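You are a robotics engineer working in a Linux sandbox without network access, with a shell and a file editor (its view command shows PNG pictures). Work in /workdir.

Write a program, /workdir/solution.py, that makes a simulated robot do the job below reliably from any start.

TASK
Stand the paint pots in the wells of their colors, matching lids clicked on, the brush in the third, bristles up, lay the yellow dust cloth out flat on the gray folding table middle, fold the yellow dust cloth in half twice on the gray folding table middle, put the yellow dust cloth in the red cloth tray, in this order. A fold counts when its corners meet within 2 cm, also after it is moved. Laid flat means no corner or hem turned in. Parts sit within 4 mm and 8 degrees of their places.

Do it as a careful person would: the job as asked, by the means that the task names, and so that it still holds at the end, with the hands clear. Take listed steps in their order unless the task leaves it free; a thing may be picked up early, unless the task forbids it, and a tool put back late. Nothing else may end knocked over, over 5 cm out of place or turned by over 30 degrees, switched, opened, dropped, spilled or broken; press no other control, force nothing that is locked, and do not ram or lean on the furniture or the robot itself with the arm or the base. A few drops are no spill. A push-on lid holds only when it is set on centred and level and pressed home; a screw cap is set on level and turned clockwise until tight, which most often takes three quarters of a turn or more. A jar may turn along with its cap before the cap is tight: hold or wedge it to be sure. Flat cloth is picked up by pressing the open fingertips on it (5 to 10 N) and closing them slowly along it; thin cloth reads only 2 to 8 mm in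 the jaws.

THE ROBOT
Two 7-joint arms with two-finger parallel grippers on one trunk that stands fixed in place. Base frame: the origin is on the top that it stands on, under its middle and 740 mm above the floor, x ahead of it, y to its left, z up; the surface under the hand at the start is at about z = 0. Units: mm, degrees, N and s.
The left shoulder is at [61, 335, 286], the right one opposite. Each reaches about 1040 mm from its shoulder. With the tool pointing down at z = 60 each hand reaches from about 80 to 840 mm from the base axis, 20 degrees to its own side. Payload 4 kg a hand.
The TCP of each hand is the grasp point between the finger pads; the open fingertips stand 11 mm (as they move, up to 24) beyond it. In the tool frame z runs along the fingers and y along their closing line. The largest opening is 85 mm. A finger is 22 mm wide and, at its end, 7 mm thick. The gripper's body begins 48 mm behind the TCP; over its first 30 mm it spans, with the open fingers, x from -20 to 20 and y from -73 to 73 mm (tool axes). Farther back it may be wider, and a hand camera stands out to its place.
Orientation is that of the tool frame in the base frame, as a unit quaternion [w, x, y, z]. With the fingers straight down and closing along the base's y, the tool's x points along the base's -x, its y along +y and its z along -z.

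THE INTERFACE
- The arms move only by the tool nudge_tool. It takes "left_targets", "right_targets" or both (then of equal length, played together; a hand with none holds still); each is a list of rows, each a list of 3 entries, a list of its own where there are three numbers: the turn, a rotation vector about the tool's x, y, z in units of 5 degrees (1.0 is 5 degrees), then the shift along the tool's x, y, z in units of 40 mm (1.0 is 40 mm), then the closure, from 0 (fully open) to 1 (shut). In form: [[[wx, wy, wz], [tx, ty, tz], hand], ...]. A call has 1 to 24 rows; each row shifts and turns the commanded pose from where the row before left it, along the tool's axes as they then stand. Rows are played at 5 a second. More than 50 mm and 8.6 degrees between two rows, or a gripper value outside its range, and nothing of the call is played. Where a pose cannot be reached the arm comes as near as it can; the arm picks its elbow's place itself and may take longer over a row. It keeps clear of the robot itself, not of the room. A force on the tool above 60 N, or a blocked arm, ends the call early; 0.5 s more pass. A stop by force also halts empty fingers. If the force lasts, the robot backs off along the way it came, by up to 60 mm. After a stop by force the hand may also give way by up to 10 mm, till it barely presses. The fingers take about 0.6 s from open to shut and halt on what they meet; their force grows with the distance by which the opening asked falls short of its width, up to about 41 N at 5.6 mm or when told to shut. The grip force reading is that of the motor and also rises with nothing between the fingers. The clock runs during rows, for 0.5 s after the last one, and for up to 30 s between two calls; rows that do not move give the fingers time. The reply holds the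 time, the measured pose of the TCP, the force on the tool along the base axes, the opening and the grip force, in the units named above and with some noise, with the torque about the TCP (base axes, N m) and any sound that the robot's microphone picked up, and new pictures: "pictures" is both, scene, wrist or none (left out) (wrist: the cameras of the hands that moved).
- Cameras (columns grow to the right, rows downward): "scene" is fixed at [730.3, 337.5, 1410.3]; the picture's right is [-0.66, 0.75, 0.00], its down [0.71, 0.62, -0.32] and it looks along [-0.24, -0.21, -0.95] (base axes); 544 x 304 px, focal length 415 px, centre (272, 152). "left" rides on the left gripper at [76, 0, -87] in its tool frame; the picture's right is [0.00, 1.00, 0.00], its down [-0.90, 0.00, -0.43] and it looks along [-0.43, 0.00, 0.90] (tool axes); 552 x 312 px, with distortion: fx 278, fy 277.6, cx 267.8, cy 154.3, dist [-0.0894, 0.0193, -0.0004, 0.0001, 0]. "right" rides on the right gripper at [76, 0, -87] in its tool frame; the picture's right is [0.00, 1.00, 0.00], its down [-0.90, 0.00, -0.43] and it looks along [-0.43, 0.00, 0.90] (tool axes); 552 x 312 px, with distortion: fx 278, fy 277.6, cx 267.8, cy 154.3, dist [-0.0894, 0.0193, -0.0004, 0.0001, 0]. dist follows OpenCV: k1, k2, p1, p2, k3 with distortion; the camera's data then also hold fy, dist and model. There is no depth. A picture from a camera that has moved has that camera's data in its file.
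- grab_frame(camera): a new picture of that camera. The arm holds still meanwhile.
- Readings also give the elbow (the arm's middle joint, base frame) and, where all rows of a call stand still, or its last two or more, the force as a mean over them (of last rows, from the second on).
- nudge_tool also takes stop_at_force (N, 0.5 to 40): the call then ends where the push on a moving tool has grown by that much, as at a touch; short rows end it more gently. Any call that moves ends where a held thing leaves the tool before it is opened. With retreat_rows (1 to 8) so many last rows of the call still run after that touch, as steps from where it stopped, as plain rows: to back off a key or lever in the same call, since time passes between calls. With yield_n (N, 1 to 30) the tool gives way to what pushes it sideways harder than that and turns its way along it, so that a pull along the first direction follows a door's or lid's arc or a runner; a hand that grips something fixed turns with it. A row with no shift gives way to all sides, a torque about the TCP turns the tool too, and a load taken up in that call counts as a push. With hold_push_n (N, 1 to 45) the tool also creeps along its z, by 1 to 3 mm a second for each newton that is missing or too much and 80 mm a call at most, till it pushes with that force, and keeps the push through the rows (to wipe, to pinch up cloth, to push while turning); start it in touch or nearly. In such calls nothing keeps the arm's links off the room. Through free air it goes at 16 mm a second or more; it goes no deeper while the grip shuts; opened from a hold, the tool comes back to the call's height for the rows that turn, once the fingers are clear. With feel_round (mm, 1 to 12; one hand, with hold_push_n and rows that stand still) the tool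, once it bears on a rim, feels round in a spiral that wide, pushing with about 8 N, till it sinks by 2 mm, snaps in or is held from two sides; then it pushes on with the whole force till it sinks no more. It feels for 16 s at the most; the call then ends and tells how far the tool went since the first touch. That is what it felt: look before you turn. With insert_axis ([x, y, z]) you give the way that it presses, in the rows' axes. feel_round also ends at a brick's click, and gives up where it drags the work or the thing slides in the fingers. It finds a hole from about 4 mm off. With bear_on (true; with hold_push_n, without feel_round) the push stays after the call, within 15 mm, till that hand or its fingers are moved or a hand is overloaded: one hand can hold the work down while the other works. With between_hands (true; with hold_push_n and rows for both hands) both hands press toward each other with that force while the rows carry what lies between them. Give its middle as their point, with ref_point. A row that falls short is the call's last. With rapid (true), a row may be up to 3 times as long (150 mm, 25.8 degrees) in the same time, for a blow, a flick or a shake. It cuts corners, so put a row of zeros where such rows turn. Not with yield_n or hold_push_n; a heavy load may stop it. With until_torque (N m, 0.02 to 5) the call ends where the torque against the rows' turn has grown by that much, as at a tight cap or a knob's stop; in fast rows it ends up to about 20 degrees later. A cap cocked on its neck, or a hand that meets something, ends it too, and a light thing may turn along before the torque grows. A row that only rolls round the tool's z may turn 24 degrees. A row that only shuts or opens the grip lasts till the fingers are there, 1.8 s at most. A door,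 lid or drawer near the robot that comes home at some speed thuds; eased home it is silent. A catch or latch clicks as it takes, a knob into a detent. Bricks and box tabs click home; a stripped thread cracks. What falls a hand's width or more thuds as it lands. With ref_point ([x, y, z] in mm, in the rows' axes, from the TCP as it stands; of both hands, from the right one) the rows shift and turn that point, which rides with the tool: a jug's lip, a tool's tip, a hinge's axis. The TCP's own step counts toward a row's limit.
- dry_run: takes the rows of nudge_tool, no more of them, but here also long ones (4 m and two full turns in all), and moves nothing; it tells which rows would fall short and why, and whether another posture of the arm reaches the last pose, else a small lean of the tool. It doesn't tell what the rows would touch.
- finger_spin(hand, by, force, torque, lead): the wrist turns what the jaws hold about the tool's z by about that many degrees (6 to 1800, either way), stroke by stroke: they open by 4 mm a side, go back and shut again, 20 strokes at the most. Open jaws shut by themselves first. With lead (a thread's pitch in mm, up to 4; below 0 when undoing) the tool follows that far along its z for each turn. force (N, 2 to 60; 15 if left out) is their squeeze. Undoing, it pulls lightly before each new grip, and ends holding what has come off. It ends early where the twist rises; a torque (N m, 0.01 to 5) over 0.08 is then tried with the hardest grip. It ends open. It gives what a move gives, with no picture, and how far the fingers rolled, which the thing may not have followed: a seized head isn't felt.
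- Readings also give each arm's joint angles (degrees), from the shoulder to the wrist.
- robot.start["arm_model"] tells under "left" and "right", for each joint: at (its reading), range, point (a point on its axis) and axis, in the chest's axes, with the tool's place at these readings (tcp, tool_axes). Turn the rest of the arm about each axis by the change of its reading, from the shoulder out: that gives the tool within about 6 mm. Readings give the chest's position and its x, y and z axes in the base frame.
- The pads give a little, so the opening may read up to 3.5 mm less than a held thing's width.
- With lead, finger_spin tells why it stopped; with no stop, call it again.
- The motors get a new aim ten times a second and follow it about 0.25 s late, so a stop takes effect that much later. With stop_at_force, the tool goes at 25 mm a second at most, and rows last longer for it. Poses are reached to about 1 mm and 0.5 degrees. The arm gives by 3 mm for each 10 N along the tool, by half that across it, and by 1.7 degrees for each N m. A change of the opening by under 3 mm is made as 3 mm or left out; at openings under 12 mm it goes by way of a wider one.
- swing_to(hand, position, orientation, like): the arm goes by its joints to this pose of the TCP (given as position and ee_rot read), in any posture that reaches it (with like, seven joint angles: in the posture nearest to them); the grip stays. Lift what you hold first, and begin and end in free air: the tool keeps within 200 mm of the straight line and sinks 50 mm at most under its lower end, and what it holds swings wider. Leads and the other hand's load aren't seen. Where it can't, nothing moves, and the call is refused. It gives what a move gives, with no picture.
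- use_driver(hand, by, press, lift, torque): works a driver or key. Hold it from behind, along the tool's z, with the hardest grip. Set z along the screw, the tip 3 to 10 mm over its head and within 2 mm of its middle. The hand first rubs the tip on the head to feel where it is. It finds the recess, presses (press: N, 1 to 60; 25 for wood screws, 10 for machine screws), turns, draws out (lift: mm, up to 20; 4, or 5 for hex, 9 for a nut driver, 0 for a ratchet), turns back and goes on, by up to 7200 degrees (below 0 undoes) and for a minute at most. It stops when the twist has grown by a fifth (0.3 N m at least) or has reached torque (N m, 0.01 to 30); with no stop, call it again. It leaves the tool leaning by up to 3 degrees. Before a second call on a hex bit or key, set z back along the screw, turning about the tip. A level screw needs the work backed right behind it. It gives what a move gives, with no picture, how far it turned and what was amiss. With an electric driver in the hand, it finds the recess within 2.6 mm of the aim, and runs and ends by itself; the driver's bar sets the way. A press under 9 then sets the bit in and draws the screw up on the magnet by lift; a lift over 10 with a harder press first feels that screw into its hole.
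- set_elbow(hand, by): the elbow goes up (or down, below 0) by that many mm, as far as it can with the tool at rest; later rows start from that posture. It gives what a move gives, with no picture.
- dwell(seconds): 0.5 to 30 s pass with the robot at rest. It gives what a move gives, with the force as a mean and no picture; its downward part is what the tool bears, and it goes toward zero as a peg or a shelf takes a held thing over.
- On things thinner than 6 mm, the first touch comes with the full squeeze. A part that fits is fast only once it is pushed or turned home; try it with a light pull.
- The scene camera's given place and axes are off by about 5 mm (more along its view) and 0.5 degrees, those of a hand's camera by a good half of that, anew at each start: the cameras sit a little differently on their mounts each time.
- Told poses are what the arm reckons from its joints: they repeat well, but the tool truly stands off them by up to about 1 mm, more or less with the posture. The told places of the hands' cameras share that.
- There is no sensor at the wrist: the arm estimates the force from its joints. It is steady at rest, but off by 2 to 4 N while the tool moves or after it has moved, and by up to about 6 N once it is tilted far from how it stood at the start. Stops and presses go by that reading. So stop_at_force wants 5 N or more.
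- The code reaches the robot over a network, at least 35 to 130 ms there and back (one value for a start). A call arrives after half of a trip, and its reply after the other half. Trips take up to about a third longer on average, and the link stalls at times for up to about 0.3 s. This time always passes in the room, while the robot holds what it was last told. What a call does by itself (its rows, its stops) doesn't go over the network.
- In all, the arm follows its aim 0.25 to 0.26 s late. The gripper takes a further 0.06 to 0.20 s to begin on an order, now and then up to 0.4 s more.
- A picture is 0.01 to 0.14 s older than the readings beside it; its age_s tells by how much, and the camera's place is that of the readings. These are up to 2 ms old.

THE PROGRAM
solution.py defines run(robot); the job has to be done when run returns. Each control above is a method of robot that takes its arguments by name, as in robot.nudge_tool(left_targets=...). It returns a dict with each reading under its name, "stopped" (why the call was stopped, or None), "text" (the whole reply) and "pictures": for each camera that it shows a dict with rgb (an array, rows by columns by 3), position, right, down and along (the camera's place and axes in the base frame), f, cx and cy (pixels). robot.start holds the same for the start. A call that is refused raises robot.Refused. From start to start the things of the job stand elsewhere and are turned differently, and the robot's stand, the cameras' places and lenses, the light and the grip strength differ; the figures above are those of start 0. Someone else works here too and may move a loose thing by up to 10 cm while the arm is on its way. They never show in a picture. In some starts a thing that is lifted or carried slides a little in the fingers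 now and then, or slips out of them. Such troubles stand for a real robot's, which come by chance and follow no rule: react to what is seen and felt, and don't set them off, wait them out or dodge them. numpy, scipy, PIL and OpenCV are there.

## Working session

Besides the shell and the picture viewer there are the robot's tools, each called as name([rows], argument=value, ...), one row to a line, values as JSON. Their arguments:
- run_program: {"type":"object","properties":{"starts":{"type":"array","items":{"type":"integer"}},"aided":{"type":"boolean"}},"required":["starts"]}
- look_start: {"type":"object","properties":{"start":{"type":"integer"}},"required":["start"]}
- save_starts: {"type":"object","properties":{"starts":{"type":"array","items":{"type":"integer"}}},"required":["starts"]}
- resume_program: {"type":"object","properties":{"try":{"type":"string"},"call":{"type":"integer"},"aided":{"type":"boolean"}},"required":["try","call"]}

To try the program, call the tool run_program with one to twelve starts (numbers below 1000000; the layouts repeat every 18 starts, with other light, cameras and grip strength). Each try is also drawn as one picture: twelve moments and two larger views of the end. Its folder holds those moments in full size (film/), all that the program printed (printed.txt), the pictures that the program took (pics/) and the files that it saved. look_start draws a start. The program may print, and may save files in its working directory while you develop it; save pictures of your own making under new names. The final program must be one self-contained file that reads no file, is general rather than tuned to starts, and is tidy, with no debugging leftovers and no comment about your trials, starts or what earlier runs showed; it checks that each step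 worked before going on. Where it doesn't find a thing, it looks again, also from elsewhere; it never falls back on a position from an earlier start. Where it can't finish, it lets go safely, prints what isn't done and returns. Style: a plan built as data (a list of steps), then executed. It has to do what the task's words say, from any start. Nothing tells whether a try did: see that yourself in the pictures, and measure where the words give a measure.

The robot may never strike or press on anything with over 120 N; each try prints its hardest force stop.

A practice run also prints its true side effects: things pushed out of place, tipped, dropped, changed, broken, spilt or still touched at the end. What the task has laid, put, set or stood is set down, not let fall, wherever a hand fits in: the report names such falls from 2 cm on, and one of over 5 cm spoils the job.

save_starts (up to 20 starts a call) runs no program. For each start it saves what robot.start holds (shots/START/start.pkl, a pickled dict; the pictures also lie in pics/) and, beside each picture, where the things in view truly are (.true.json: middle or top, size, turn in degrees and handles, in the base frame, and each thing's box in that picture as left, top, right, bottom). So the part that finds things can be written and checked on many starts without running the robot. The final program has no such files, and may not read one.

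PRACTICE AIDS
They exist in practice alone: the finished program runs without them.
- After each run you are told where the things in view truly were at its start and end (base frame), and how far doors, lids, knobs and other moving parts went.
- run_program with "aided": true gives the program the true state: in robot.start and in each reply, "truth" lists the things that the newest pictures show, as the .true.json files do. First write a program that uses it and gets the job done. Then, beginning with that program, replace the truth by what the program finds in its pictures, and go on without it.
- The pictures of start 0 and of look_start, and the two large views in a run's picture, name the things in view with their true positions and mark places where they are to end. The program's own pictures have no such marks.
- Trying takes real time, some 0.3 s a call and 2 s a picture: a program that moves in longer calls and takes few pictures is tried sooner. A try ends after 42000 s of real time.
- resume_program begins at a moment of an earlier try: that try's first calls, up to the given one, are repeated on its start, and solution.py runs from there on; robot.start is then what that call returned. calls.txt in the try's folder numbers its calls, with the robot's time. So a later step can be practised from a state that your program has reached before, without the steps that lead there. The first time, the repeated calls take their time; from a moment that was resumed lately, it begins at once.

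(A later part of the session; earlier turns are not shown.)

```bash
cd /workdir && cp -r src old/src_031 && cat build.sh && ./build.sh && wc -l solution.py && timeout 550 python3 t_fake.py 0 2 9 15 2>&1 | tail -40
```

```text
#!/bin/bash
# usage: build.sh [extra files...]
cd /workdir; cat src/[a-z]_*.py "$@" > solution.py; python3 -c "import ast;ast.parse(open('solution.py').read())"
2583 solution.py
0  [200 100] 240 s | 2c s243 2@25 3@34: 9 at [230 100] c-45 o0.03 6s | fold: 6 at [240  70] c-15 o0.00 9s | fold: 3 at [220  40] c45 o0.00 3s | tray:1
2  [150 100] 277 s | 2c s243 2@33 3@27: 21 at [210 100] c-45 o0.07 5s | 2c s243: 14 at [230 100] c-60 o0.10 7s | fold: 9 at [230  70] c-15 o0.00 7s | fold: 5 at [190  40] c30 o0.00 4s | tray:1
9  [150  50] 238 s | 2c s243 2@32 3@33: 21 at [250  20] c-90 o0.14 11s | fold: 9 at [230  80] c-15 o0.00 7s | fold: 3 at [230  50] c45 o0.00 4s | tray:2
15  [200 150] 234 s | 2c s243 2@36 3@32: 16 at [210 120] c-45 o0.04 7s | fold: 10 at [280 180] c-15 o0.00 9s | fold: 3 at [240  90] c45 o0.00 6s | tray:1
```

```bash
cd /workdir && (LAYS=2 timeout 500 python3 t_fake.py 1 3 4 5 11 2>&1 | tail -12) & (cd /workdir; SEQ=h timeout 500 python3 t_fake.py 6 7 10 12 13 2>&1 | tail -12); wait
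```

```text
1  [200 100] 291 s | 2c s243 2@33 3@35: 11 at [230 130] c-45 o0.05 6s | 2c s304: 20 at [250 100] c-45 o0.06 30s | fold: 18 at [240  70] c-90 o0.00 12s | split | split | NOPAT | split | fold: 4 at [220 100] c15 o0.00 3s | tray:2
3  [250  50] 305 s | 2c s191 0@57 1@38: 12 at [230 -40] c60 o0.15 7s | 2c s243: 15 at [250  20] c-90 o0.00 8s | fold: 8 at [270  20] c-30 o0.00 9s | fold: 4 at [270  50] c60 o0.00 4s | SWING | tray:1
4  [200 150] 310 s | 2c s191 2@34 3@72: 12 at [250 120] c-45 o0.06 7s | 2c s243: 17 at [290  90] c90 o0.18 14s | fold: 20 at [220 150] c-30 o0.00 9s | fold: 4 at [240  90] c45 o0.00 6s | SWING | tray:2 | SWING
5  [250  50] 297 s | 2c s191 2@36 3@32: 10 at [270  50] c-60 o0.01 5s | 2c s243: 6 at [290  50] c90 o0.00 9s | fold: 10 at [270  50] c-15 o0.00 10s | fold: 3 at [270  50] c45 o0.00 3s | tray:2
11  [250 150] 346 s | 2c s243 2@33 3@35: 11 at [250 150] c-30 o0.01 10s | 2c s304: 18 at [290 210] c-30 o0.10 34s | 2c s243: 10 at [270 180] c-30 o0.03 24s | fold: 8 at [270 150] c-30 o0.00 14s | fold: 5 at [210  90] c45 o0.00 5s | tray:1
6  [200 150] 232 s | 2c s243 2@32 3@31: 9 at [230 120] c-45 o0.05 8s | fold: 9 at [260 150] c-30 o0.00 20s | 1c s0: 0 at [280 150] c90 o0.00 8s | SWING | SWING | 2c s243: 9 at [230 120] c-45 o0.05 12s | fold: 9 at [260 150] c-30 o0.00 15s
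7  [200 150] 217 s | 2c s304 3@35 1@34: 22 at [270 120] c135 o0.11 32s | fold: 19 at [240 150] c45 o0.00 11s | 1c s0: 0 at [280 150] c-90 o0.00 3s | 2c s243: 9 at [230 120] c-45 o0.05 13s | fold: 9 at [260 150] c-30 o0.00 19s
10  [250 100] 176 s | 2c s243 2@33 3@34: 5 at [270 100] c-45 o0.02 7s | fold: 5 at [290  40] c0 o0.00 13s | 2c s235: 12 at [250  70] c105 o0.03 7s | fold: 12 at [250 100] c-15 o0.00 9s
12  [250 100] 172 s | 2c s243 2@33 3@34: 5 at [270 100] c-45 o0.02 7s | fold: 5 at [290  40] c0 o0.00 12s | 2c s235: 12 at [250  70] c105 o0.03 7s | fold: 13 at [250 100] c-30 o0.00 8s
13  [250  50] 220 s | 2c s191 2@58 3@32: 5 at [250  50] c-60 o0.01 11s | 2c s243: 7 at [270  50] c90 o0.00 8s | fold: 10 at [270  50] c-15 o0.00 9s | 2c s235: 8 at [290  20] c90 o0.01 10s | fold: 10 at [330  20] c150 o0.01 13s
```

```bash
cd /workdir && cat src/a_core.py src/b_plan.py
```

```text
import contextlib
import dataclasses
import functools
import itertools
import math
import re

import cv2
import numpy as np
from scipy import ndimage, optimize
from scipy.spatial.transform import Rotation

FULL_OPEN = 85.0
CAMERA_TILT = 25.5
CAMERA_PLACE = np.array([76.0, 0.0, -87.0])
WRIST_TO_TCP = 309.5
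GIVE = 0.3                      # mm that the arm gives along the tool for each newton
JOINT_GIVE = np.array([0.07, 0.075, 0.06, 0.05, 0, 0, 0])       # degrees that each joint gives for each N m


class Trouble(Exception):
    """A step cannot go on as planned."""


# ---------------------------------------------------------------- geometry
# A hand's pose is seven numbers: x, y, z of the TCP, the heading of the tool's x (the camera's side),
# the lean of the fingers toward the base's x and y, in degrees, and the opening.

def unit(v):
    v = np.asarray(v, float)
    return v / max(np.linalg.norm(v), 1e-9)


def apart(a, b):
    return float(np.linalg.norm(np.asarray(a)[:2] - np.asarray(b)[:2]))


def heading(degrees):
    return np.array([math.cos(math.radians(degrees)), math.sin(math.radians(degrees))])


def bearing(v):
    return math.degrees(math.atan2(v[1], v[0]))


def wrap(degrees, period=360.0):
    return (degrees + period / 2) % period - period / 2


def across(v):
    return np.array([-v[1], v[0]])


def spun(v, degrees):
    """Vectors in the plane, turned anticlockwise."""
    c, s = heading(degrees)
    return np.asarray(v, float) @ np.array([[c, s], [-s, c]])


def pose(xy, z, yaw, lean=(0.0, 0.0), opening=FULL_OPEN):
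    return np.array([xy[0], xy[1], z, yaw, lean[0], lean[1], opening], float)


def axes_of(p):
    """The tool's axes, as columns, for one pose or an array of poses."""
    flat = np.radians(np.reshape(p, (-1, 7))[:, 3:6])
    zero = np.zeros(len(flat))
    c, s = np.cos(flat[:, 0]), np.sin(flat[:, 0])
    upright = np.stack([c, s, zero, s, -c, zero, zero, zero, zero - 1], 1).reshape(-1, 3, 3)
    lean = Rotation.from_rotvec(np.c_[flat[:, 2], -flat[:, 1], zero]).as_matrix()
    return (lean @ upright).reshape(np.shape(p)[:-1] + (3, 3))


def pose_of(position, axes, near_yaw, opening):
    z = axes[:, 2]
    lean = unit(z[:2]) * math.degrees(math.acos(np.clip(-z[2], -1, 1)))
    upright = Rotation.from_rotvec([-lean[1], lean[0], 0.0], degrees=True).as_matrix() @ axes
    return pose(position, position[2], near_yaw + wrap(bearing(upright[:, 0]) - near_yaw), lean, opening)


def moved(p, dxy=(0.0, 0.0), dz=0.0, opening=None):
    p = p + np.array([dxy[0], dxy[1], dz, 0, 0, 0, 0.0])
    if opening is not None:
        p[6] = opening
    return p


def tip_reach(opening):
    """How far the fingertips stand beyond the TCP at this opening."""
    return 24.0 - 0.935 * (56.94 - np.sqrt(57.15 ** 2 - (opening / 2 - 4.9) ** 2))


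def tip_pose(xy, z, yaw, lean=(0.0, 0.0), opening=0.0):
    """The pose that puts the middle between the fingertips at this place."""
    return by_tips(pose(xy, z, yaw, lean, opening))


def by_tips(poses):
    """Poses given by the place of the fingertips, as poses of the TCP."""
    poses = np.array(poses)
    poses[..., :3] -= axes_of(poses)[..., 2] * tip_reach(poses[..., 6, None])
    return poses


def tip_of(p):
    return p[:3] + axes_of(p)[:, 2] * tip_reach(p[6])


def view_pose(xy, height, yaw, tilt=CAMERA_TILT, opening=FULL_OPEN):
    """The pose whose camera looks at this place from this height: straight down at the full tilt."""
    p = pose(np.asarray(xy)[:2] + heading(yaw) * height * math.tan(math.radians(CAMERA_TILT - tilt)),
             height, yaw, heading(yaw) * tilt, opening)
    p[:3] -= axes_of(p) @ CAMERA_PLACE
    return p


def rows_between(a, b, step=45.0, angle=8.0):
    d = b - a
    tilt, lean = math.hypot(d[4], d[5]), max(math.hypot(a[4], a[5]), math.hypot(b[4], b[5]))
    return max(np.linalg.norm(d[:3]) / step, math.hypot(abs(d[3]) + tilt * lean / 120, tilt) / angle)


# ---------------------------------------------------------------- the arms

class Kinematics:
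    """An arm's joints, worked for many postures at once."""

    def __init__(self, model, chest, chest_axes, sign):
        frame = np.array(chest_axes, float).T
        self.sign = sign
        self.rest = np.radians(model["at"])
        self.limits = np.array(model["range"], float)
        self.points = np.array(model["point"]) @ frame.T + chest
        self.axes = np.array([unit(a) for a in model["axis"]]) @ frame.T
        self.skews = np.array([np.cross(np.eye(3), a) for a in self.axes])
        self.tcp = frame @ model["tcp"] + chest
        self.tool = Rotation.from_matrix(frame @ np.array(model["tool_axes"]).T).as_matrix()
        self.foot, self.shoulder = self.points[0], self.points[1]
        self.upper = np.linalg.norm(self.points[3] - self.points[1])
        self.fore = np.linalg.norm(self.points[5] - self.points[3])

    def forward(self, q):
        """For each posture: the TCP, the tool's axes, and each joint's point and axis."""
        rot, shift = np.tile(np.eye(3), (len(q), 1, 1)), np.zeros((len(q), 3))
        points, axes = np.empty((len(q), 7, 3)), np.empty((len(q), 7, 3))
        for i, skew in enumerate(self.skews):
            points[:, i], axes[:, i] = rot @ self.points[i] + shift, rot @ self.axes[i]
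            angle = (q[:, i] - self.rest[i])[:, None, None]
            rot = rot @ (np.eye(3) + np.sin(angle) * skew + (1 - np.cos(angle)) * (skew @ skew))
            shift = points[:, i] - rot @ self.points[i]
        return rot @ self.tcp + shift, rot @ self.tool, points, axes

    def follow(self, q, poses, rounds=3):
        """The postures that the least joint motion reaches, their joints' points, and the misses in mm."""
        goal, q = axes_of(poses), q.copy()
        for left in range(rounds, -1, -1):
            tcp, tool, points, axes = self.forward(q)
            twist = np.cross(tool, goal, axis=1).sum(2) / 2
            miss = np.c_[poses[:, :3] - tcp, 200 * twist]
            size = np.linalg.norm(miss, axis=1)
            if not left or size.max() < 1:
                return q, points, size
            jac = np.concatenate([np.cross(axes, tcp[:, None] - points), 200 * axes], 2)
            miss *= np.minimum(1, 120 / np.maximum(size, 1e-6))[:, None]
            q += (jac @ np.linalg.solve(jac.transpose(0, 2, 1) @ jac + 60 * np.eye(6), miss[..., None]))[..., 0]

    def upright(self, poses):
        """The postures with the elbow up that reach these poses."""
        z = axes_of(poses)[:, :, 2]
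        arm = poses[:, :3] - WRIST_TO_TCP * z - self.shoulder
        span = np.clip(np.linalg.norm(arm, axis=1), abs(self.upper - self.fore) + 1, self.upper + self.fore - 1)
        azimuth = np.arctan2(arm[:, 1], arm[:, 0])
        lift = np.arctan2(np.hypot(arm[:, 0], arm[:, 1]), arm[:, 2]) - np.arccos(
            (self.upper ** 2 + span ** 2 - self.fore ** 2) / (2 * self.upper * span))
        bend = np.arccos((span ** 2 - self.upper ** 2 - self.fore ** 2) / (2 * self.upper * self.fore))
        pitch = np.arctan2(z[:, 0] * np.cos(azimuth) + z[:, 1] * np.sin(azimuth), z[:, 2]) % (2 * np.pi)
        roll = -self.sign * (np.radians(poses[:, 3]) - azimuth)
        q = np.c_[-self.sign * azimuth, lift, 0 * lift, bend, 0 * lift, pitch - lift - bend, roll]
        return self.follow(q, poses, 12)[0]


def swivel(points):
    """How far the elbow has swung out of the upright plane through the shoulder and the wrist, in degrees."""
    upper, reach = points[..., 3, :] - points[..., 1, :], points[..., 5, :] - points[..., 1, :]
    side = np.cross([0, 0, 1.0], reach)
    over = np.cross(reach, side) / np.linalg.norm(reach, axis=-1, keepdims=True)
    return abs(np.degrees(np.arctan2((upper * side).sum(-1), (upper * over).sum(-1))))


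class Hand:
    """One arm: its model, its newest readings and the pose that it was last told."""

    def __init__(self, side, start):
        self.side = side
        self.sign = 1 if side == "left" else -1
        self.model = Kinematics(start["arm_model"][side], np.array(start["chest position"]), start["chest axes"],
                                self.sign)
        self.read(start)
        self.aim = moved(self.pose, opening=FULL_OPEN)

    def read(self, reply):
        def get(name):
            return np.array(reply[f"{self.side}_{name}"], float)

        w, x, y, z = get("ee_rot")
        self.joints = np.radians(get("joint angles"))
        self.swivel = float(swivel(self.model.forward(self.joints[None])[2])[0])
        self.force = get("wrist_force")
        self.opening = float(get("gripper_width"))
        rolled = self.joints.copy()
        rolled[[4, 6]] = 0
        axes = self.model.forward(rolled[None])[3][0]
        yaw = wrap(bearing(axes[5]) - 90) - self.sign * math.degrees(
            self.joints[6] + self.joints[4] * math.cos(self.joints[5]))
        self.pose = pose_of(get("position"), Rotation.from_quat([x, y, z, w]).as_matrix(), yaw, self.opening)

    @property
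    def twisted(self):
        """Whether the shoulder or the wrist has turned over, so that it bends the other way than in the upright posture."""
        upright = self.model.upright(self.pose[None])[0]
        return bool(np.any((np.degrees(upright[[1, 5]]) > 8) & (np.degrees(self.joints[[1, 5]]) < -8)))

    def braced(self, force):
        """The aim that keeps the hand in its place, and level, while the arm gives under this push from below."""
        _, _, points, axes = self.model.forward(self.joints[None])
        levers = np.cross(axes[0], tip_of(self.pose) - points[0])
        turns = JOINT_GIVE * levers[:, 2] * force / 1000
        shift, tilt = np.radians(turns) @ levers, turns @ axes[0]
        return self.aim - (shift[0], shift[1], 0, 0, -tilt[1], tilt[0], 0)

    def outward(self, xy):
        """The heading from the shoulder to this place: the middle of the wrist's range there."""
        return bearing(np.asarray(xy)[:2] - self.model.shoulder[:2])

    def yaws(self, xy, yaw, period=180.0):
        """The headings, whole periods from this one, that lie in the wrist's range at this place."""
        middle = self.outward(xy)
        first = middle + wrap(yaw - middle, period)
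        count = int(180 / period) + 1
        return [first + k * period for k in range(-count, count + 1) if abs(first + k * period - middle) < 165]


class Path:
    """Rows for one hand or both, gathered before they are played."""

    def __init__(self, *hands):
        self.hands = hands
        self.rows = {hand: [hand.aim] for hand in hands}

    def ends(self):
        return [self.rows[hand][-1] for hand in self.hands]

    def to(self, *goals, speed=220.0, rows=1):
        """Straight on to one pose for each hand, at most at this speed in mm/s."""
        count = max([rows] + [math.ceil(rows_between(a, b, speed / 5) - 1e-6) for a, b in zip(self.ends(), goals)])
        for hand, start, goal in zip(self.hands, self.ends(), goals):
            self.rows[hand] += [start + (goal - start) * i / count for i in range(1, count + 1)]
        return self

    def through(self, keys, speed=220.0):
        """On through a list of poses for each hand, without halting at them."""
        keys = np.array([np.vstack([start, way]) for start, way in zip(self.ends(), keys)])
        legs = [max(rows_between(a, b, speed / 5) for a, b in zip(keys[:, i], keys[:, i + 1])) + 1e-6
                for i in range(keys.shape[1] - 1)]
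        marks = np.r_[0, np.cumsum(legs)]
        times = np.linspace(0, marks[-1], math.ceil(marks[-1]) + 1)[1:]
        for hand, way in zip(self.hands, keys):
            self.rows[hand] += list(np.array([np.interp(times, marks, column) for column in way.T]).T)
        return self

    def up(self, dz, **how):
        return self.to(*[moved(p, dz=dz) for p in self.ends()], **how)

    def grip(self, opening, rows=1):
        return self.to(*[moved(p, opening=opening) for p in self.ends()], rows=rows)

    def wait(self, rows):
        return self.to(*self.ends(), rows=rows)


# ---------------------------------------------------------------- rehearsing a motion

FORBIDDEN = 100.0               # the cost from which a way is not gone
SAFE_HEIGHT = 130.0             # fingertips this high pass over all that stands on the table
SWING_HEIGHT = 180.0            # and from this height they do so in a swing, which may sink

# Balls that cover the hand, in the tool's axes: x, y when shut, y gained for each mm of opening, z, radius.
FINGER_BALLS = np.array([(x, s * y, s * 0.5, z, r) for s in (-1, 1) for x, y, z, r in (
    (-6, 3, -5, 5), (6, 3, -5, 5), (-5, 5, -18, 7), (5, 5, -18, 7), (0, 9, -32, 11), (0, 16, -48, 15))])
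PALM_BALLS = np.array([(0, -41, -0.14, -68, 22), (0, 41, 0.14, -68, 22), (0, 0, 0, -75, 28), (0, 0, 0, -115, 44),
                       (0, 0, 0, -160, 46), (0, 0, 0, -210, 46), (0, 0, 0, -260, 48), (0, 0, 0, -310, 54),
                       (78, 0, 0, -97, 33), (45, 0, 0, -120, 30), (-20, 0, 0, -92, 32)])
HAND_BALLS = np.vstack([FINGER_BALLS, PALM_BALLS])
COLUMN_HEIGHTS = np.arange(30.0, 300, 50)
BALL_RADII = np.r_[HAND_BALLS[:, 4], [48.0] * 4, [54.0] * 6, [52.0] * len(COLUMN_HEIGHTS)]
OUTER = slice(0, len(HAND_BALLS))
COARSE = np.r_[4, 10, len(FINGER_BALLS):len(BALL_RADII)]
COARSE_RADII = BALL_RADII[COARSE] + np.r_[18, 18, [0] * (len(COARSE) - 2)]
DRIFT_RADII = COARSE_RADII + 16 * (COARSE >= len(HAND_BALLS))       # an elbow's place is less sure than a hand's
# The robot's own middle: its foot, the plate on it, the mast and the head.
TRUNK_BALLS = np.array([(0, 0, 15, 54), (45, 0, 98, 36), (0, 0, 98, 40), (-50, 0, 98, 40), (-100, 0, 98, 45)]
                       + [(-0.27 * z, 0, 100 + z, 32) for z in range(40, 800, 45)] + [(-220, 0, 950, 130)], float)


def hand_balls(poses):
    opening = poses[..., 6, None]
    z = HAND_BALLS[:, 3] + (np.arange(len(HAND_BALLS)) < len(FINGER_BALLS)) * tip_reach(opening)
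    local = np.stack([HAND_BALLS[:, 0] + 0 * z, HAND_BALLS[:, 1] + HAND_BALLS[:, 2] * opening, z], -1)
    return poses[..., None, :3] + local @ np.swapaxes(axes_of(poses), -1, -2)


def arm_balls(model, poses, points):
    shoulder, elbow, wrist = (points[..., i, None, :] for i in (1, 3, 5))
    column = np.c_[np.tile(model.foot[:2], (len(COLUMN_HEIGHTS), 1)), COLUMN_HEIGHTS]
    return np.concatenate([hand_balls(poses),
                           wrist + (elbow - wrist) * np.linspace(0.2, 0.8, 4)[:, None],
                           elbow + (shoulder - elbow) * np.linspace(0, 0.85, 6)[:, None],
                           np.broadcast_to(column, poses.shape[:-1] + column.shape)], -2)


def subdivided(rows, parts):
    """Rows along the second axis, with each step between them cut into so many parts."""
    steps = [rows[:, :-1] + np.diff(rows, axis=1) * i / parts for i in range(1, parts + 1)]
    return np.concatenate([rows[:, :1], np.stack(steps, 2).reshape(len(rows), -1, *rows.shape[2:])], 1)


def gap_between(a, a_radii, b, b_radii):
    """The least gap between two sets of balls, over all leading axes."""
    square = (a ** 2).sum(-1)[..., :, None] + (b ** 2).sum(-1)[..., None, :] - 2 * a @ np.swapaxes(b, -1, -2)
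< truncated lines 330-398 >
...keepdims=True) for cost in costs.values())
    leans = {}
    for hand, cost in costs.items():
        cost = np.where(span[..., 0] < 200, cost - cost.min(2, keepdims=True) + shared, cost)
        weight = np.exp(-4 * (cost - cost.min((1, 2), keepdims=True)))[..., None]
        leans[hand] = (weight * grid).sum((1, 2)) / weight.sum((1, 2)) + splays[hand][:, 0, 0]
    return leans


class Rehearsal:
    """Ways that one hand might go, each a list of key poses, tried on the arm's model."""

    def __init__(self, hand, ways, blocks, steps=3, from_here=False):
        self.ways = np.array(ways)
        model, poses = hand.model, subdivided(self.ways, steps)
        q = np.tile(hand.joints, (len(ways), 1)) if from_here else model.upright(poses[:, 0])
        joints, points, misses = [], [], []
        for i in range(poses.shape[1]):
            q, at, miss = model.follow(q, poses[:, i], 6)
            joints.append(q), points.append(at), misses.append(miss)
        joints, points = np.degrees(np.stack(joints, 1)), np.stack(points, 1)
        self.swivel = swivel(points)
        balls = arm_balls(model, *[subdivided(rows, 4 if from_here else 1) for rows in (poses, points)])
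        self.balls, hand_only = balls[:, :, COARSE], (balls[:, :, OUTER], BALL_RADII[OUTER])
        self.trunk_gap = gap_between(self.balls, DRIFT_RADII, TRUNK_BALLS[:, :3], TRUNK_BALLS[:, 3])
        own, palm = len(BALL_RADII) - len(COLUMN_HEIGHTS) - 1, len(FINGER_BALLS)
        cost = functools.partial(tightest, leaving=from_here)
        self.parts = {
            "reach": squeeze(-np.max(misses, 0), -6.0, -2.0),
            "joints": cost(np.minimum(joints - model.limits[:, 0], model.limits[:, 1] - joints),
                           np.array([8, 8, 8, 2.5, 8, 3, 7]), np.array([40, 30, 60, 14, 50, 15, 35])).sum(1),
            "posture": (np.minimum(joints[:, int(from_here):, 1].min(1), 0) / 16) ** 2 + (self.swivel.max(1) / 40) ** 2,
            "trunk": cost(self.trunk_gap, 8, 35),
            "column": cost(gap_between(*hand_only, balls[:, :, own:], BALL_RADII[own:]), 15, 45),
            "things": 3 * cost(block_gap(*hand_only, blocks[1:]), 1.5, 14),
            "table": cost(block_gap(balls[:, :, palm:own], BALL_RADII[palm:own], blocks[:1]), 6, 20)}
        self.cost = sum(self.parts.values())


class Body:
    """The robot's controls."""

    def __init__(self, robot):
        self.robot = robot
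        self.left, self.right = self.hands = [Hand(side, robot.start) for side in ("left", "right")]
        self.reply = robot.start
        self.heard, self.row_reached = "", 0
        self.table = table_top(1e4)
        self.things = lambda: []

    def blocks(self):
        """The table's top and then all that stands on it."""
        return [self.table] + self.things()

    def other(self, hand):
        return self.right if hand is self.left else self.left

    def take(self, reply):
        self.reply = reply
        self.heard += reply["text"]
        for hand in self.hands:
            hand.read(reply)
        return reply["stopped"]

    @staticmethod
    def row(a, b):
        axes = axes_of(a)
        spin = Rotation.from_matrix(axes.T @ axes_of(b)).as_rotvec(degrees=True) / 5
        return [spin.tolist(), (axes.T @ (b[:3] - a[:3]) / 40).tolist(), float(np.clip(1 - b[6] / FULL_OPEN, 0, 1))]

    def foresee(self, rows):
        """For each hand at each of its rows: how far its elbow will have swung, and the arm's gap to the rest of the robot."""
        trials = [Rehearsal(hand, [poses], [self.table], 1, True) for hand, poses in rows.items()]
        between = gap_between(trials[0].balls, COARSE_RADII, trials[1].balls, COARSE_RADII) if len(trials) == 2 else math.inf
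        return (np.array([trial.swivel[0] for trial in trials]),
                np.array([np.minimum(trial.trunk_gap, between + 12)[0, ::4] for trial in trials]))

    def make_room(self, rows):
        """Raises the elbows if these rows would take an arm too near the rest of the robot; tells whether there is room."""
        if self.foresee(rows)[1].min() >= 14:
            return True
        self.raise_elbows(rows, 9)
        return self.foresee(rows)[1].min() >= 14

    def rows_at_ease(self, path, first):
        """How many rows of a path, from this one on, can be played before an elbow has drifted far, or near the robot."""
        rows = {hand: np.array(path.rows[hand][first:first + 25]) for hand in path.hands}
        if not any(len(poses) > 2 and rows_between(poses.min(0), poses.max(0)) > 1.2 for poses in rows.values()):
            return 24
        swivels, gaps = self.foresee({hand: poses[::2] for hand, poses in rows.items()})
        return min([24, *2 * np.flatnonzero(np.any((swivels > 50) | (swivels > 14) & (gaps < 22), 0)) - 2])

    def play(self, path, **options):
        """Plays a path; tells why it stopped early, or None."""
        first, count = 0, len(path.rows[path.hands[0]]) - 1
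        while first < count:
            length = 24 if options else self.rows_at_ease(path, first)
            if length < 3:
                self.raise_elbows(path.hands, 9)
                length = max(3, self.rows_at_ease(path, first))
            rows = {hand: path.rows[hand][first:first + length + 1] for hand in path.hands}
            targets = {hand.side + "_targets": [self.row(a, b) for a, b in zip(poses, poses[1:])]
                       for hand, poses in rows.items()}
            stopped = self.take(self.robot.nudge_tool(**targets, **options))
            for hand, poses in rows.items():
                hand.aim = poses[-1]
                if stopped or "hold_push_n" in options or rows_between(hand.aim, hand.pose, 1.6, 1.0) > 1:
                    down = axes_of(hand.pose)[:, 2]
                    load = -float(hand.force @ down)
                    hand.aim = moved(hand.pose, opening=hand.aim[6])
                    hand.aim[:3] += down * GIVE * (load if load > 4 and not stopped else 0)
            if stopped:
                row = re.search(r"row (\d+)", stopped)
                self.row_reached = min(count, first + (int(row.group(1)) if row else length))
                return stopped
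            first += length
        return None

    def play_out(self, path):
        """Plays a path to its end, also where the cloth leaves a hand on the way; tells whether it did leave."""
        stopped, left = self.play(path), False
        while stopped:
            if "left the tool" not in stopped:
                raise Trouble(f"the way is barred: {stopped}")
            rest = [path.rows[hand][self.row_reached:] for hand in path.hands]
            path, left = Path(*path.hands).through(rest, 130), True
            stopped = self.play(path)
        return left

    def rate(self, ways):
        """The cost of each way. Both hands go the ways of the same number together; a hand with none rests."""
        trials = [Rehearsal(hand, ways.get(hand, [[self.rest_pose(hand)]]), self.blocks()) for hand in self.hands]
        between = gap_between(trials[0].balls, COARSE_RADII, trials[1].balls, COARSE_RADII)
        return sum(trial.cost + tightest(trial.trunk_gap[:, -4:], 19, 36) for trial in trials) \
            + 2 * tightest(between, 10, 45) + tightest(between[:, -4:], 21, 30)

    def polish(self, ways, stiffness, rounds=5, count=36):
        """Searches at random for leans that make these ways easier; the fingertips keep their places.

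        For each key, the stiffness is the cost of ten degrees; the first key keeps its lean. Gives the cost and the ways."""
        random = np.random.default_rng(0)
        tips = {hand: np.array([np.r_[tip_of(p), p[3:]] for p in way]) for hand, way in ways.items()}
        places = np.linspace(0, 4, len(stiffness))[:, None]
        blend = np.maximum(0, 1 - abs(places - np.arange(1, 5)))
        blend[1:, 0] = np.maximum(blend[1:, 0], places[1:, 0] < 1)
        best, spread = np.zeros((len(ways), 4, 2)), 9.0
        for _ in range(rounds):
            shape = (count,) + best.shape
            draws = best + spread * (random.normal(size=shape) * 0.6 + random.normal(size=(count, 1, 4, 2)) * 0.7) \
                * (random.random((count, 1, 4, 1)) < 0.7)
            draws[0] = best
            offsets = np.zeros((count, len(ways), len(stiffness), 7))
            offsets[..., 4:6] = blend @ draws
            tried = {hand: by_tips(keys + offsets[:, i]) for i, (hand, keys) in enumerate(tips.items())}
            costs = self.rate(tried) + ((offsets / 10) ** 2).sum((1, 3)) @ stiffness
            i = np.argmin(costs)
            best, spread = draws[i], spread * (0.9 if costs[i] > FORBIDDEN else 0.6)
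        return float(costs[i]), {hand: keys[i] for hand, keys in tried.items()}

    def swing(self, hand, goal):
        """Goes by the joints to this pose, with the elbow up; tells what hindered it, or None."""
        if tip_of(hand.aim)[2] < SWING_HEIGHT - 10:
            self.play(Path(hand).up(SWING_HEIGHT - tip_of(hand.aim)[2]))
        x, y, z, w = Rotation.from_matrix(axes_of(goal)).as_quat()
        like = np.degrees(hand.model.upright(goal[None])[0])
        try:
            stopped = self.take(self.robot.swing_to(hand=hand.side, position=goal[:3].tolist(),
                                                    orientation=[w, x, y, z], like=like.tolist()))
        except self.robot.Refused as refusal:
            return str(refusal)
        hand.aim = moved(hand.pose, opening=hand.aim[6])
        return stopped

    def rest_pose(self, hand):
        return pose((410, 450) if hand is self.left else (420, -350), 260, 5, opening=hand.aim[6])

    def routes(self, hand, goal):
        """Ways of five keys from where the hand is to the goal: at once, early or late, over the top or by the side."""
        start, rest = hand.aim, self.rest_pose(hand)
        quarters = [start + (goal - start) * i / 4 for i in range(5)]
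        bow = np.outer([0, 0.8, 1, 0.8, 0], np.eye(7)[2] * 90)
        out = np.outer([0, 0.8, 1, 0.8, 0], np.r_[heading(hand.outward(quarters[2])) * 110, np.zeros(5)])
        rest[3] = quarters[2][3]
        ways = np.array([quarters, quarters + bow, quarters + out, quarters + out + bow,
                         [start, quarters[2], goal, goal, goal], [start, start, start, quarters[2], goal],
                         [start, rest, rest, rest, goal], [start, rest, goal, goal, goal]])
        lengths = [sum(rows_between(a, b) for a, b in zip(way, way[1:])) for way in ways]
        return ways, np.array(lengths) / 25 + [0, 0.1, 0.1, 0.2, 0.3, 0.3, 0.3, 0.3]

    def best_route(self, goals):
        """The best routes of the left and the right hand to their goals, and their cost."""
        routes = [self.routes(hand, goals[hand]) for hand in self.hands]
        trials = [Rehearsal(hand, ways, self.blocks(), from_here=True) for hand, (ways, _) in zip(self.hands, routes)]
        left, right = (trial.cost + extra for trial, (_, extra) in zip(trials, routes))
        gaps = gap_between(trials[0].balls[:, :, None], COARSE_RADII, trials[1].balls.swapaxes(0, 1), COARSE_RADII)
        total = left[:, None] + right + 2 * tightest(gaps, 8, 45, True)
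        i, j = np.unravel_index(np.argmin(total), total.shape)
        return (routes[0][0][i], routes[1][0][j]), float(total[i, j])

    def route(self, goals):
        """The best routes to the goals, and their cost; a hand with no goal gives way if it must."""
        ways, cost = self.best_route({hand: goals.get(hand, hand.aim) for hand in self.hands})
        if len(goals) == 1 and cost > 2:
            aside = self.best_route({hand: goals.get(hand, self.rest_pose(hand)) for hand in self.hands})
            ways, cost = min((ways, cost), (aside[0], aside[1] + 0.5), key=lambda choice: choice[1])
        return ways, cost

    def go(self, ways):
        moving = {hand: way for hand, way in zip(self.hands, ways) if np.ptp(way, axis=0).max() > 1e-6}
        return self.play(Path(*moving).through(moving.values())) if moving else None

    def draw_near(self, goals):
        """Goes a part of the way and sets the elbows right there, since they drift on long ways; tells whether it could."""
        for shares in ((1, 0.7), (0.7, 1), (0.7, 0.7), (1, 0), (0, 1), (0.4, 0.4)):
            ways, cost = self.best_route({hand: hand.aim + (goals.get(hand, hand.aim) - hand.aim) * share
                                          for hand, share in zip(self.hands, shares)})
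            if cost < 8:
                stopped = self.go(ways)
                self.raise_elbows(self.hands, 9)
                return not stopped
        return False

    def travel(self, goals):
        """Takes the hands through free air to these poses."""
        low = [hand for hand in goals if tip_of(hand.aim)[2] < SAFE_HEIGHT - 25
               and np.linalg.norm((hand.aim - goals[hand])[:3]) > 45]
        if low:
            self.play(Path(*low).to(*[moved(hand.aim, dz=SAFE_HEIGHT - tip_of(hand.aim)[2]) for hand in low]))
        self.raise_elbows(goals, 28)
        ways, cost = self.route(goals)
        if cost >= FORBIDDEN and self.draw_near(goals):
            ways, cost = self.route(goals)
        stopped = self.go(ways) if cost < FORBIDDEN else self.swing_round(goals)
        if not stopped and (not self.arrived(goals) or any(hand.twisted for hand in goals)):
            stopped = self.swing_round(goals) or (None if self.arrived(goals) else "an arm fell short")
        if stopped:
            raise Trouble(f"the way is barred: {stopped}")

    def raise_elbows(self, hands, drift):
        """Brings back up the elbows that have swung sideways by more than so many degrees."""
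        for hand in hands:
            if hand.swivel > drift:
                with contextlib.suppress(self.robot.Refused):
                    self.take(self.robot.set_elbow(hand=hand.side, by=150))

    def arrived(self, goals):
        """Whether the hands are at their goals, with the arms at ease."""
        self.raise_elbows(goals, 13)
        return all(rows_between(hand.pose, goal, 12, 5) < 1 and hand.swivel < 40 for hand, goal in goals.items())

    def swing_round(self, goals):
        """Reaches the goals by the joints and by way of the rest poses, where no straight route serves."""
        for hand in sorted(self.hands, key=lambda hand: -hand.sign * hand.aim[1]):
            if rows_between(hand.aim, self.rest_pose(hand)) > 0.5 or hand.swivel > 25 or hand.twisted:
                self.swing(hand, self.rest_pose(hand))
        ways, cost = self.best_route({hand: goals.get(hand, hand.aim) for hand in self.hands})
        if cost < FORBIDDEN:
            return self.go(ways)
        for hand, goal in goals.items():
            stopped = self.swing(hand, moved(goal, dz=max(0.0, SWING_HEIGHT - tip_of(goal)[2])))
            if stopped:
                return stopped
        return self.play(Path(*goals).to(*goals.values()))
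```

```bash
cd /workdir && cat src/f_sheet.py
```

```text
# ---------------------------------------------------------------- seeing the cloth

CLOTH = np.array([333.0, 272.0])


def fit_line(points):
    """A point on the line through these points, its direction, and how far they stray from it."""
    dx, dy, x, y = cv2.fitLine(np.float32(points), cv2.DIST_HUBER, 0.7, 0.01, 0.01)[:, 0].astype(float)
    along = np.array([dx, dy]) * np.sign(np.array([dx, dy]) @ (points[-1] - points[0]))
    return np.array([x, y]), along, float(np.std((points - (x, y)) @ across(along)))


def crossing(first, second):
    normal = across(second[1])
    return first[0] + first[1] * ((second[0] - first[0]) @ normal) / (first[1] @ normal + 1e-9)


def side_lengths(corners):
    return np.linalg.norm(np.roll(corners, -1, 0) - corners, axis=1)


def is_yellow(colours):
    red, blue = colours[..., 1], colours[..., 2]
    return (blue < -0.52) & (red < 0.6) & (red < -0.45 * blue)


def wings(view, hand, line):
    """How far a cloth that is pinched across its middle reaches along a line and against it: mostly, and at the most."""
    tip, out, aside, reaches = tip_of(hand.pose)[:2], np.arange(40.0, 190), np.arange(-44.0, 45, 2), []
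    for way in (line, -line):
        places = tip + out[:, None] * way + aside[:, None, None] * across(line)
        colours, seen = view.at(np.dstack([places, np.full(places.shape[:2], 3.0)]))
        cloth = opened(is_yellow(colours) & seen, 1)
        ends = [out[row].max() for row in cloth if row.sum() > 50]
        reaches.append(np.percentile(ends, (50, 92)) if len(ends) > 4 else (math.nan, math.nan))
    return np.array(reaches)


@dataclasses.dataclass(eq=False)
class Corner:
    """A point of the outline that may be one of the cloth's corners."""
    xy: np.ndarray
    sides: tuple                # the headings in which the outline leaves it, anticlockwise and clockwise
    index: int = 0
    trust: float = 1.0
    curled: bool = False        # whether its very tip is turned under


class Sheet:
    """The cloth as one picture shows it from above: its outline runs anticlockwise, a point to each mm."""

    def __init__(self, view, near, reach=330, z=2.0):
        self.grid, colours, seen = view.plan(z, near, reach, 1.0)
        self.shade = colours[..., 0]
        red, blue = colours[..., 1], colours[..., 2]
        yellow = is_yellow(colours) & seen
        sheen = (blue < -0.27) & (red < -0.5 * blue) & (red > 0) & (self.shade > 0) & seen
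        sheen &= closed(yellow, 12) | closed(yellow | opened(sheen & ~yellow, 4), 5)
        found = blobs(opened(closed(yellow | sheen, 2), 2), 2500)
        if not found:
            raise Trouble("the cloth is not in sight")
        self.mask = ndimage.binary_fill_holes(found[0])
        border = max(cv2.findContours(self.mask.astype(np.uint8), cv2.RETR_EXTERNAL, cv2.CHAIN_APPROX_NONE)[0], key=len)[:, 0]
        self.whole = ndimage.minimum_filter(seen, 9, mode="constant")[border[:, 1], border[:, 0]].mean() > 0.985
        points = ndimage.gaussian_filter1d(self.grid[border[:, 1], border[:, 0]], 1.5, axis=0, mode="wrap")
        points = points[::int(np.sign(cv2.contourArea(np.float32(points), True)))]
        run = np.r_[0, np.cumsum(np.linalg.norm(np.diff(points, axis=0), axis=1))]
        self.outline = np.array([np.interp(np.arange(run[-1]), run, column) for column in points.T]).T
        self.area, self.centre = float(self.mask.sum()), self.grid[self.mask].mean(0)

    def stretch(self, first, last):
        return self.outline.take(np.arange(first, last), 0, mode="wrap")

    def quad(self):
        """The four-sided figure that fits the outline; its first side is a long one."""
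        box = rectangle(*box_round(self.outline))[::-1]
        box = np.roll(box, int(apart(box[0], box[1]) < apart(box[1], box[2])), 0)
        lines = []
        for a, b in zip(box, np.roll(box, -1, 0)):
            along, depth = ((self.outline - a) @ np.c_[unit(b - a), across(unit(b - a))]).T
            mine = (depth < 45) & (along > 14) & (along < apart(a, b) - 14)
            lines.append(fit_line(self.outline[mine][np.argsort(along[mine])]) if mine.sum() > 20 else (a, unit(b - a)))
        return np.array([crossing(lines[i - 1], lines[i]) for i in range(4)])

    def strays(self):
        """How far the outline strays from its four-sided figure, in mm: along the sides, and at each corner."""
        quad = self.quad()
        sides = np.array([block(a, b, 0, 0) for a, b in zip(quad, np.roll(quad, 1, 0))])
        reach, off = np.linalg.norm(self.outline[:, None] - quad, axis=2), plan_gap(self.outline, sides).min(1)
        near = reach <= np.clip(1.7 * reach.min(0), 30, 60)
        return off[~near.any(1)].max(initial=0), np.maximum(reach.min(0) - 2, (off[:, None] * near).max(0))

    def flaws(self, size):
        """How far the outline is from a rectangle of this size, in mm: in length, in width, along its sides, at its corners."""
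        along, corners = self.strays()
        return np.r_[abs(side_lengths(self.quad()).reshape(2, 2) - size).max(0), along, corners.max()]

    def fits(self, size, *limits):
        return bool(np.all(self.flaws(size) < limits))

    @property
    def folded(self):
        """Whether it is small and square like a cloth that is folded."""
        return self.area < 0.6 * np.prod(CLOTH) and self.area > 0.88 * np.prod(box_round(self.outline)[2:])

    def roughness(self, region):
        """The steepest changes of shade within a region, in per cent for each mm."""
        slopes = np.hypot(*np.gradient(cv2.GaussianBlur(self.shade, (0, 0), 1.8)))
        return 100 * float(np.percentile(slopes[region], 97)) if region.any() else math.inf

    def inside(self, margin):
        return cv2.distanceTransform(self.mask.astype(np.uint8), cv2.DIST_L2, 3) > margin

    def corners(self):
        """The outline's points that look most like a corner lying flat: sharp, square, straight-sided and smooth."""
        before, after = (np.roll(self.outline, step, 0) - self.outline for step in (14, -14))
        angles = np.degrees(np.arctan2(after[:, 0] * before[:, 1] - after[:, 1] * before[:, 0], (after * before).sum(1))) % 360
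        inside, corners = self.inside(4), []
        for i in np.flatnonzero((angles == ndimage.minimum_filter1d(angles, 41, mode="wrap")) & (angles < 135)):
            first, second = fit_line(self.stretch(i - 30, i - 4)), fit_line(self.stretch(i + 5, i + 31))
            angle = 180 - wrap(bearing(second[1]) - bearing(first[1]))
            blunt = min(apart(crossing(first, second), self.outline[i]), 8.0)
            inward = bearing(second[1] - first[1])
            rough = self.roughness(inside & (np.linalg.norm(self.grid - self.outline[i], axis=2) < 42))
            doubt = ((angle - 90) / 22) ** 2 + (max(0.0, blunt - 2) / 2.5) ** 2 + ((first[2] + second[2]) / 1.2) ** 2 \
                + min(3.0, (rough / 2.5) ** 2)
            corners.append(Corner(self.outline[i] - heading(inward) * min(blunt, 2.5),
                                  (bearing(second[1]), bearing(-first[1])), i, math.exp(-doubt / 2)))
        return sorted(corners, key=lambda corner: -corner.trust)

    def hem_end(self, index, last):
        """A plain point of the outline, to stand in for the first or the last corner of a hem."""
        along = bearing(fit_line(self.stretch(index - 15, index + 16))[1]) + 90 * last
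        return Corner(self.outline[index % len(self.outline)], (along, along + 90), index, 0.04)

    def hems(self):
        """Stretches of the outline that may each be one hem: how likely that is, its two ends, and its true length."""
        corners, round_it, hems = self.corners()[:6], len(self.outline), []
        pairs = list(itertools.permutations(corners, 2))
        for corner in corners[:3]:
            pairs += [(corner, self.hem_end(corner.index + 220, True)), (self.hem_end(corner.index - 220, False), corner)]
        sides = (self.quad() - np.roll(self.quad(), 1, 0)) * (self.area > 0.65 * np.prod(CLOTH))
        before, after = (np.roll(self.outline, step, 0) for step in (40, -40))
        chords = (after - before) / np.linalg.norm(after - before, axis=1, keepdims=True)
        dents = ((self.outline - before) * chords[:, ::-1] * [-1, 1]).sum(1)
        for a, b in pairs:
            gap, length = apart(a.xy, b.xy), (b.index - a.index) % round_it
            if gap < 110 or length > 420:
                continue
            side = CLOTH[int(length < 305 and abs(sides @ unit(b.xy - a.xy)).max() < 292)]
            dent = max(0.0, dents.take(np.arange(a.index + 25, a.index + length - 25), mode="wrap").max() - 3)
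            between = max([0.0] + [corner.trust for corner in corners if 20 < (corner.index - a.index) % round_it < length - 20])
            worth = math.sqrt(max(a.trust, 0.005) * max(b.trust, 0.005)) * min(1.0, length / 200) ** 2 \
                + 0.3 * math.exp(-((gap - side) / 16) ** 2) * (length < gap * 1.04 and a in corners and b in corners)
            worth *= (1.0 if side == CLOTH[1] else 0.6 * math.exp(-(max(0, length - 345) / 30) ** 2)) \
                / (1 + (dent / 9) ** 2) / (1 + (between / 0.25) ** 2)
            hems.append((worth, a, b, side if min(a.trust, b.trust) > 0.1 and length > 160 else min(side, length)))
        return [hem for hem in hems if hem[3] > 210]

    def curled_hems(self, held):
        """Where the cloth lies open but for the tip of a corner, other than the ones last held: the hems that end there."""
        quad = self.quad()
        quad, flaws = (values[::int(np.sign(cv2.contourArea(np.float32(quad), True)))] for values in (quad, self.strays()[1]))
        corners = [Corner(xy, (bearing(quad[(i + 1) % 4] - xy), bearing(quad[i - 1] - xy)),
                          curled=flaw > 8.5 and all(apart(xy, other) > 70 for other in held))
                   for i, (xy, flaw) in enumerate(zip(quad, flaws))]
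        return [((0.4, 1.0)[short] * (a.curled + b.curled), a, b, CLOTH[short]) for a, b in zip(corners, corners[1:] + corners[:1])
                for short in [int(apart(a.xy, b.xy) < 295)] if (a.curled or b.curled) and self.fits(CLOTH, 22, 16, 14, 36)]
```

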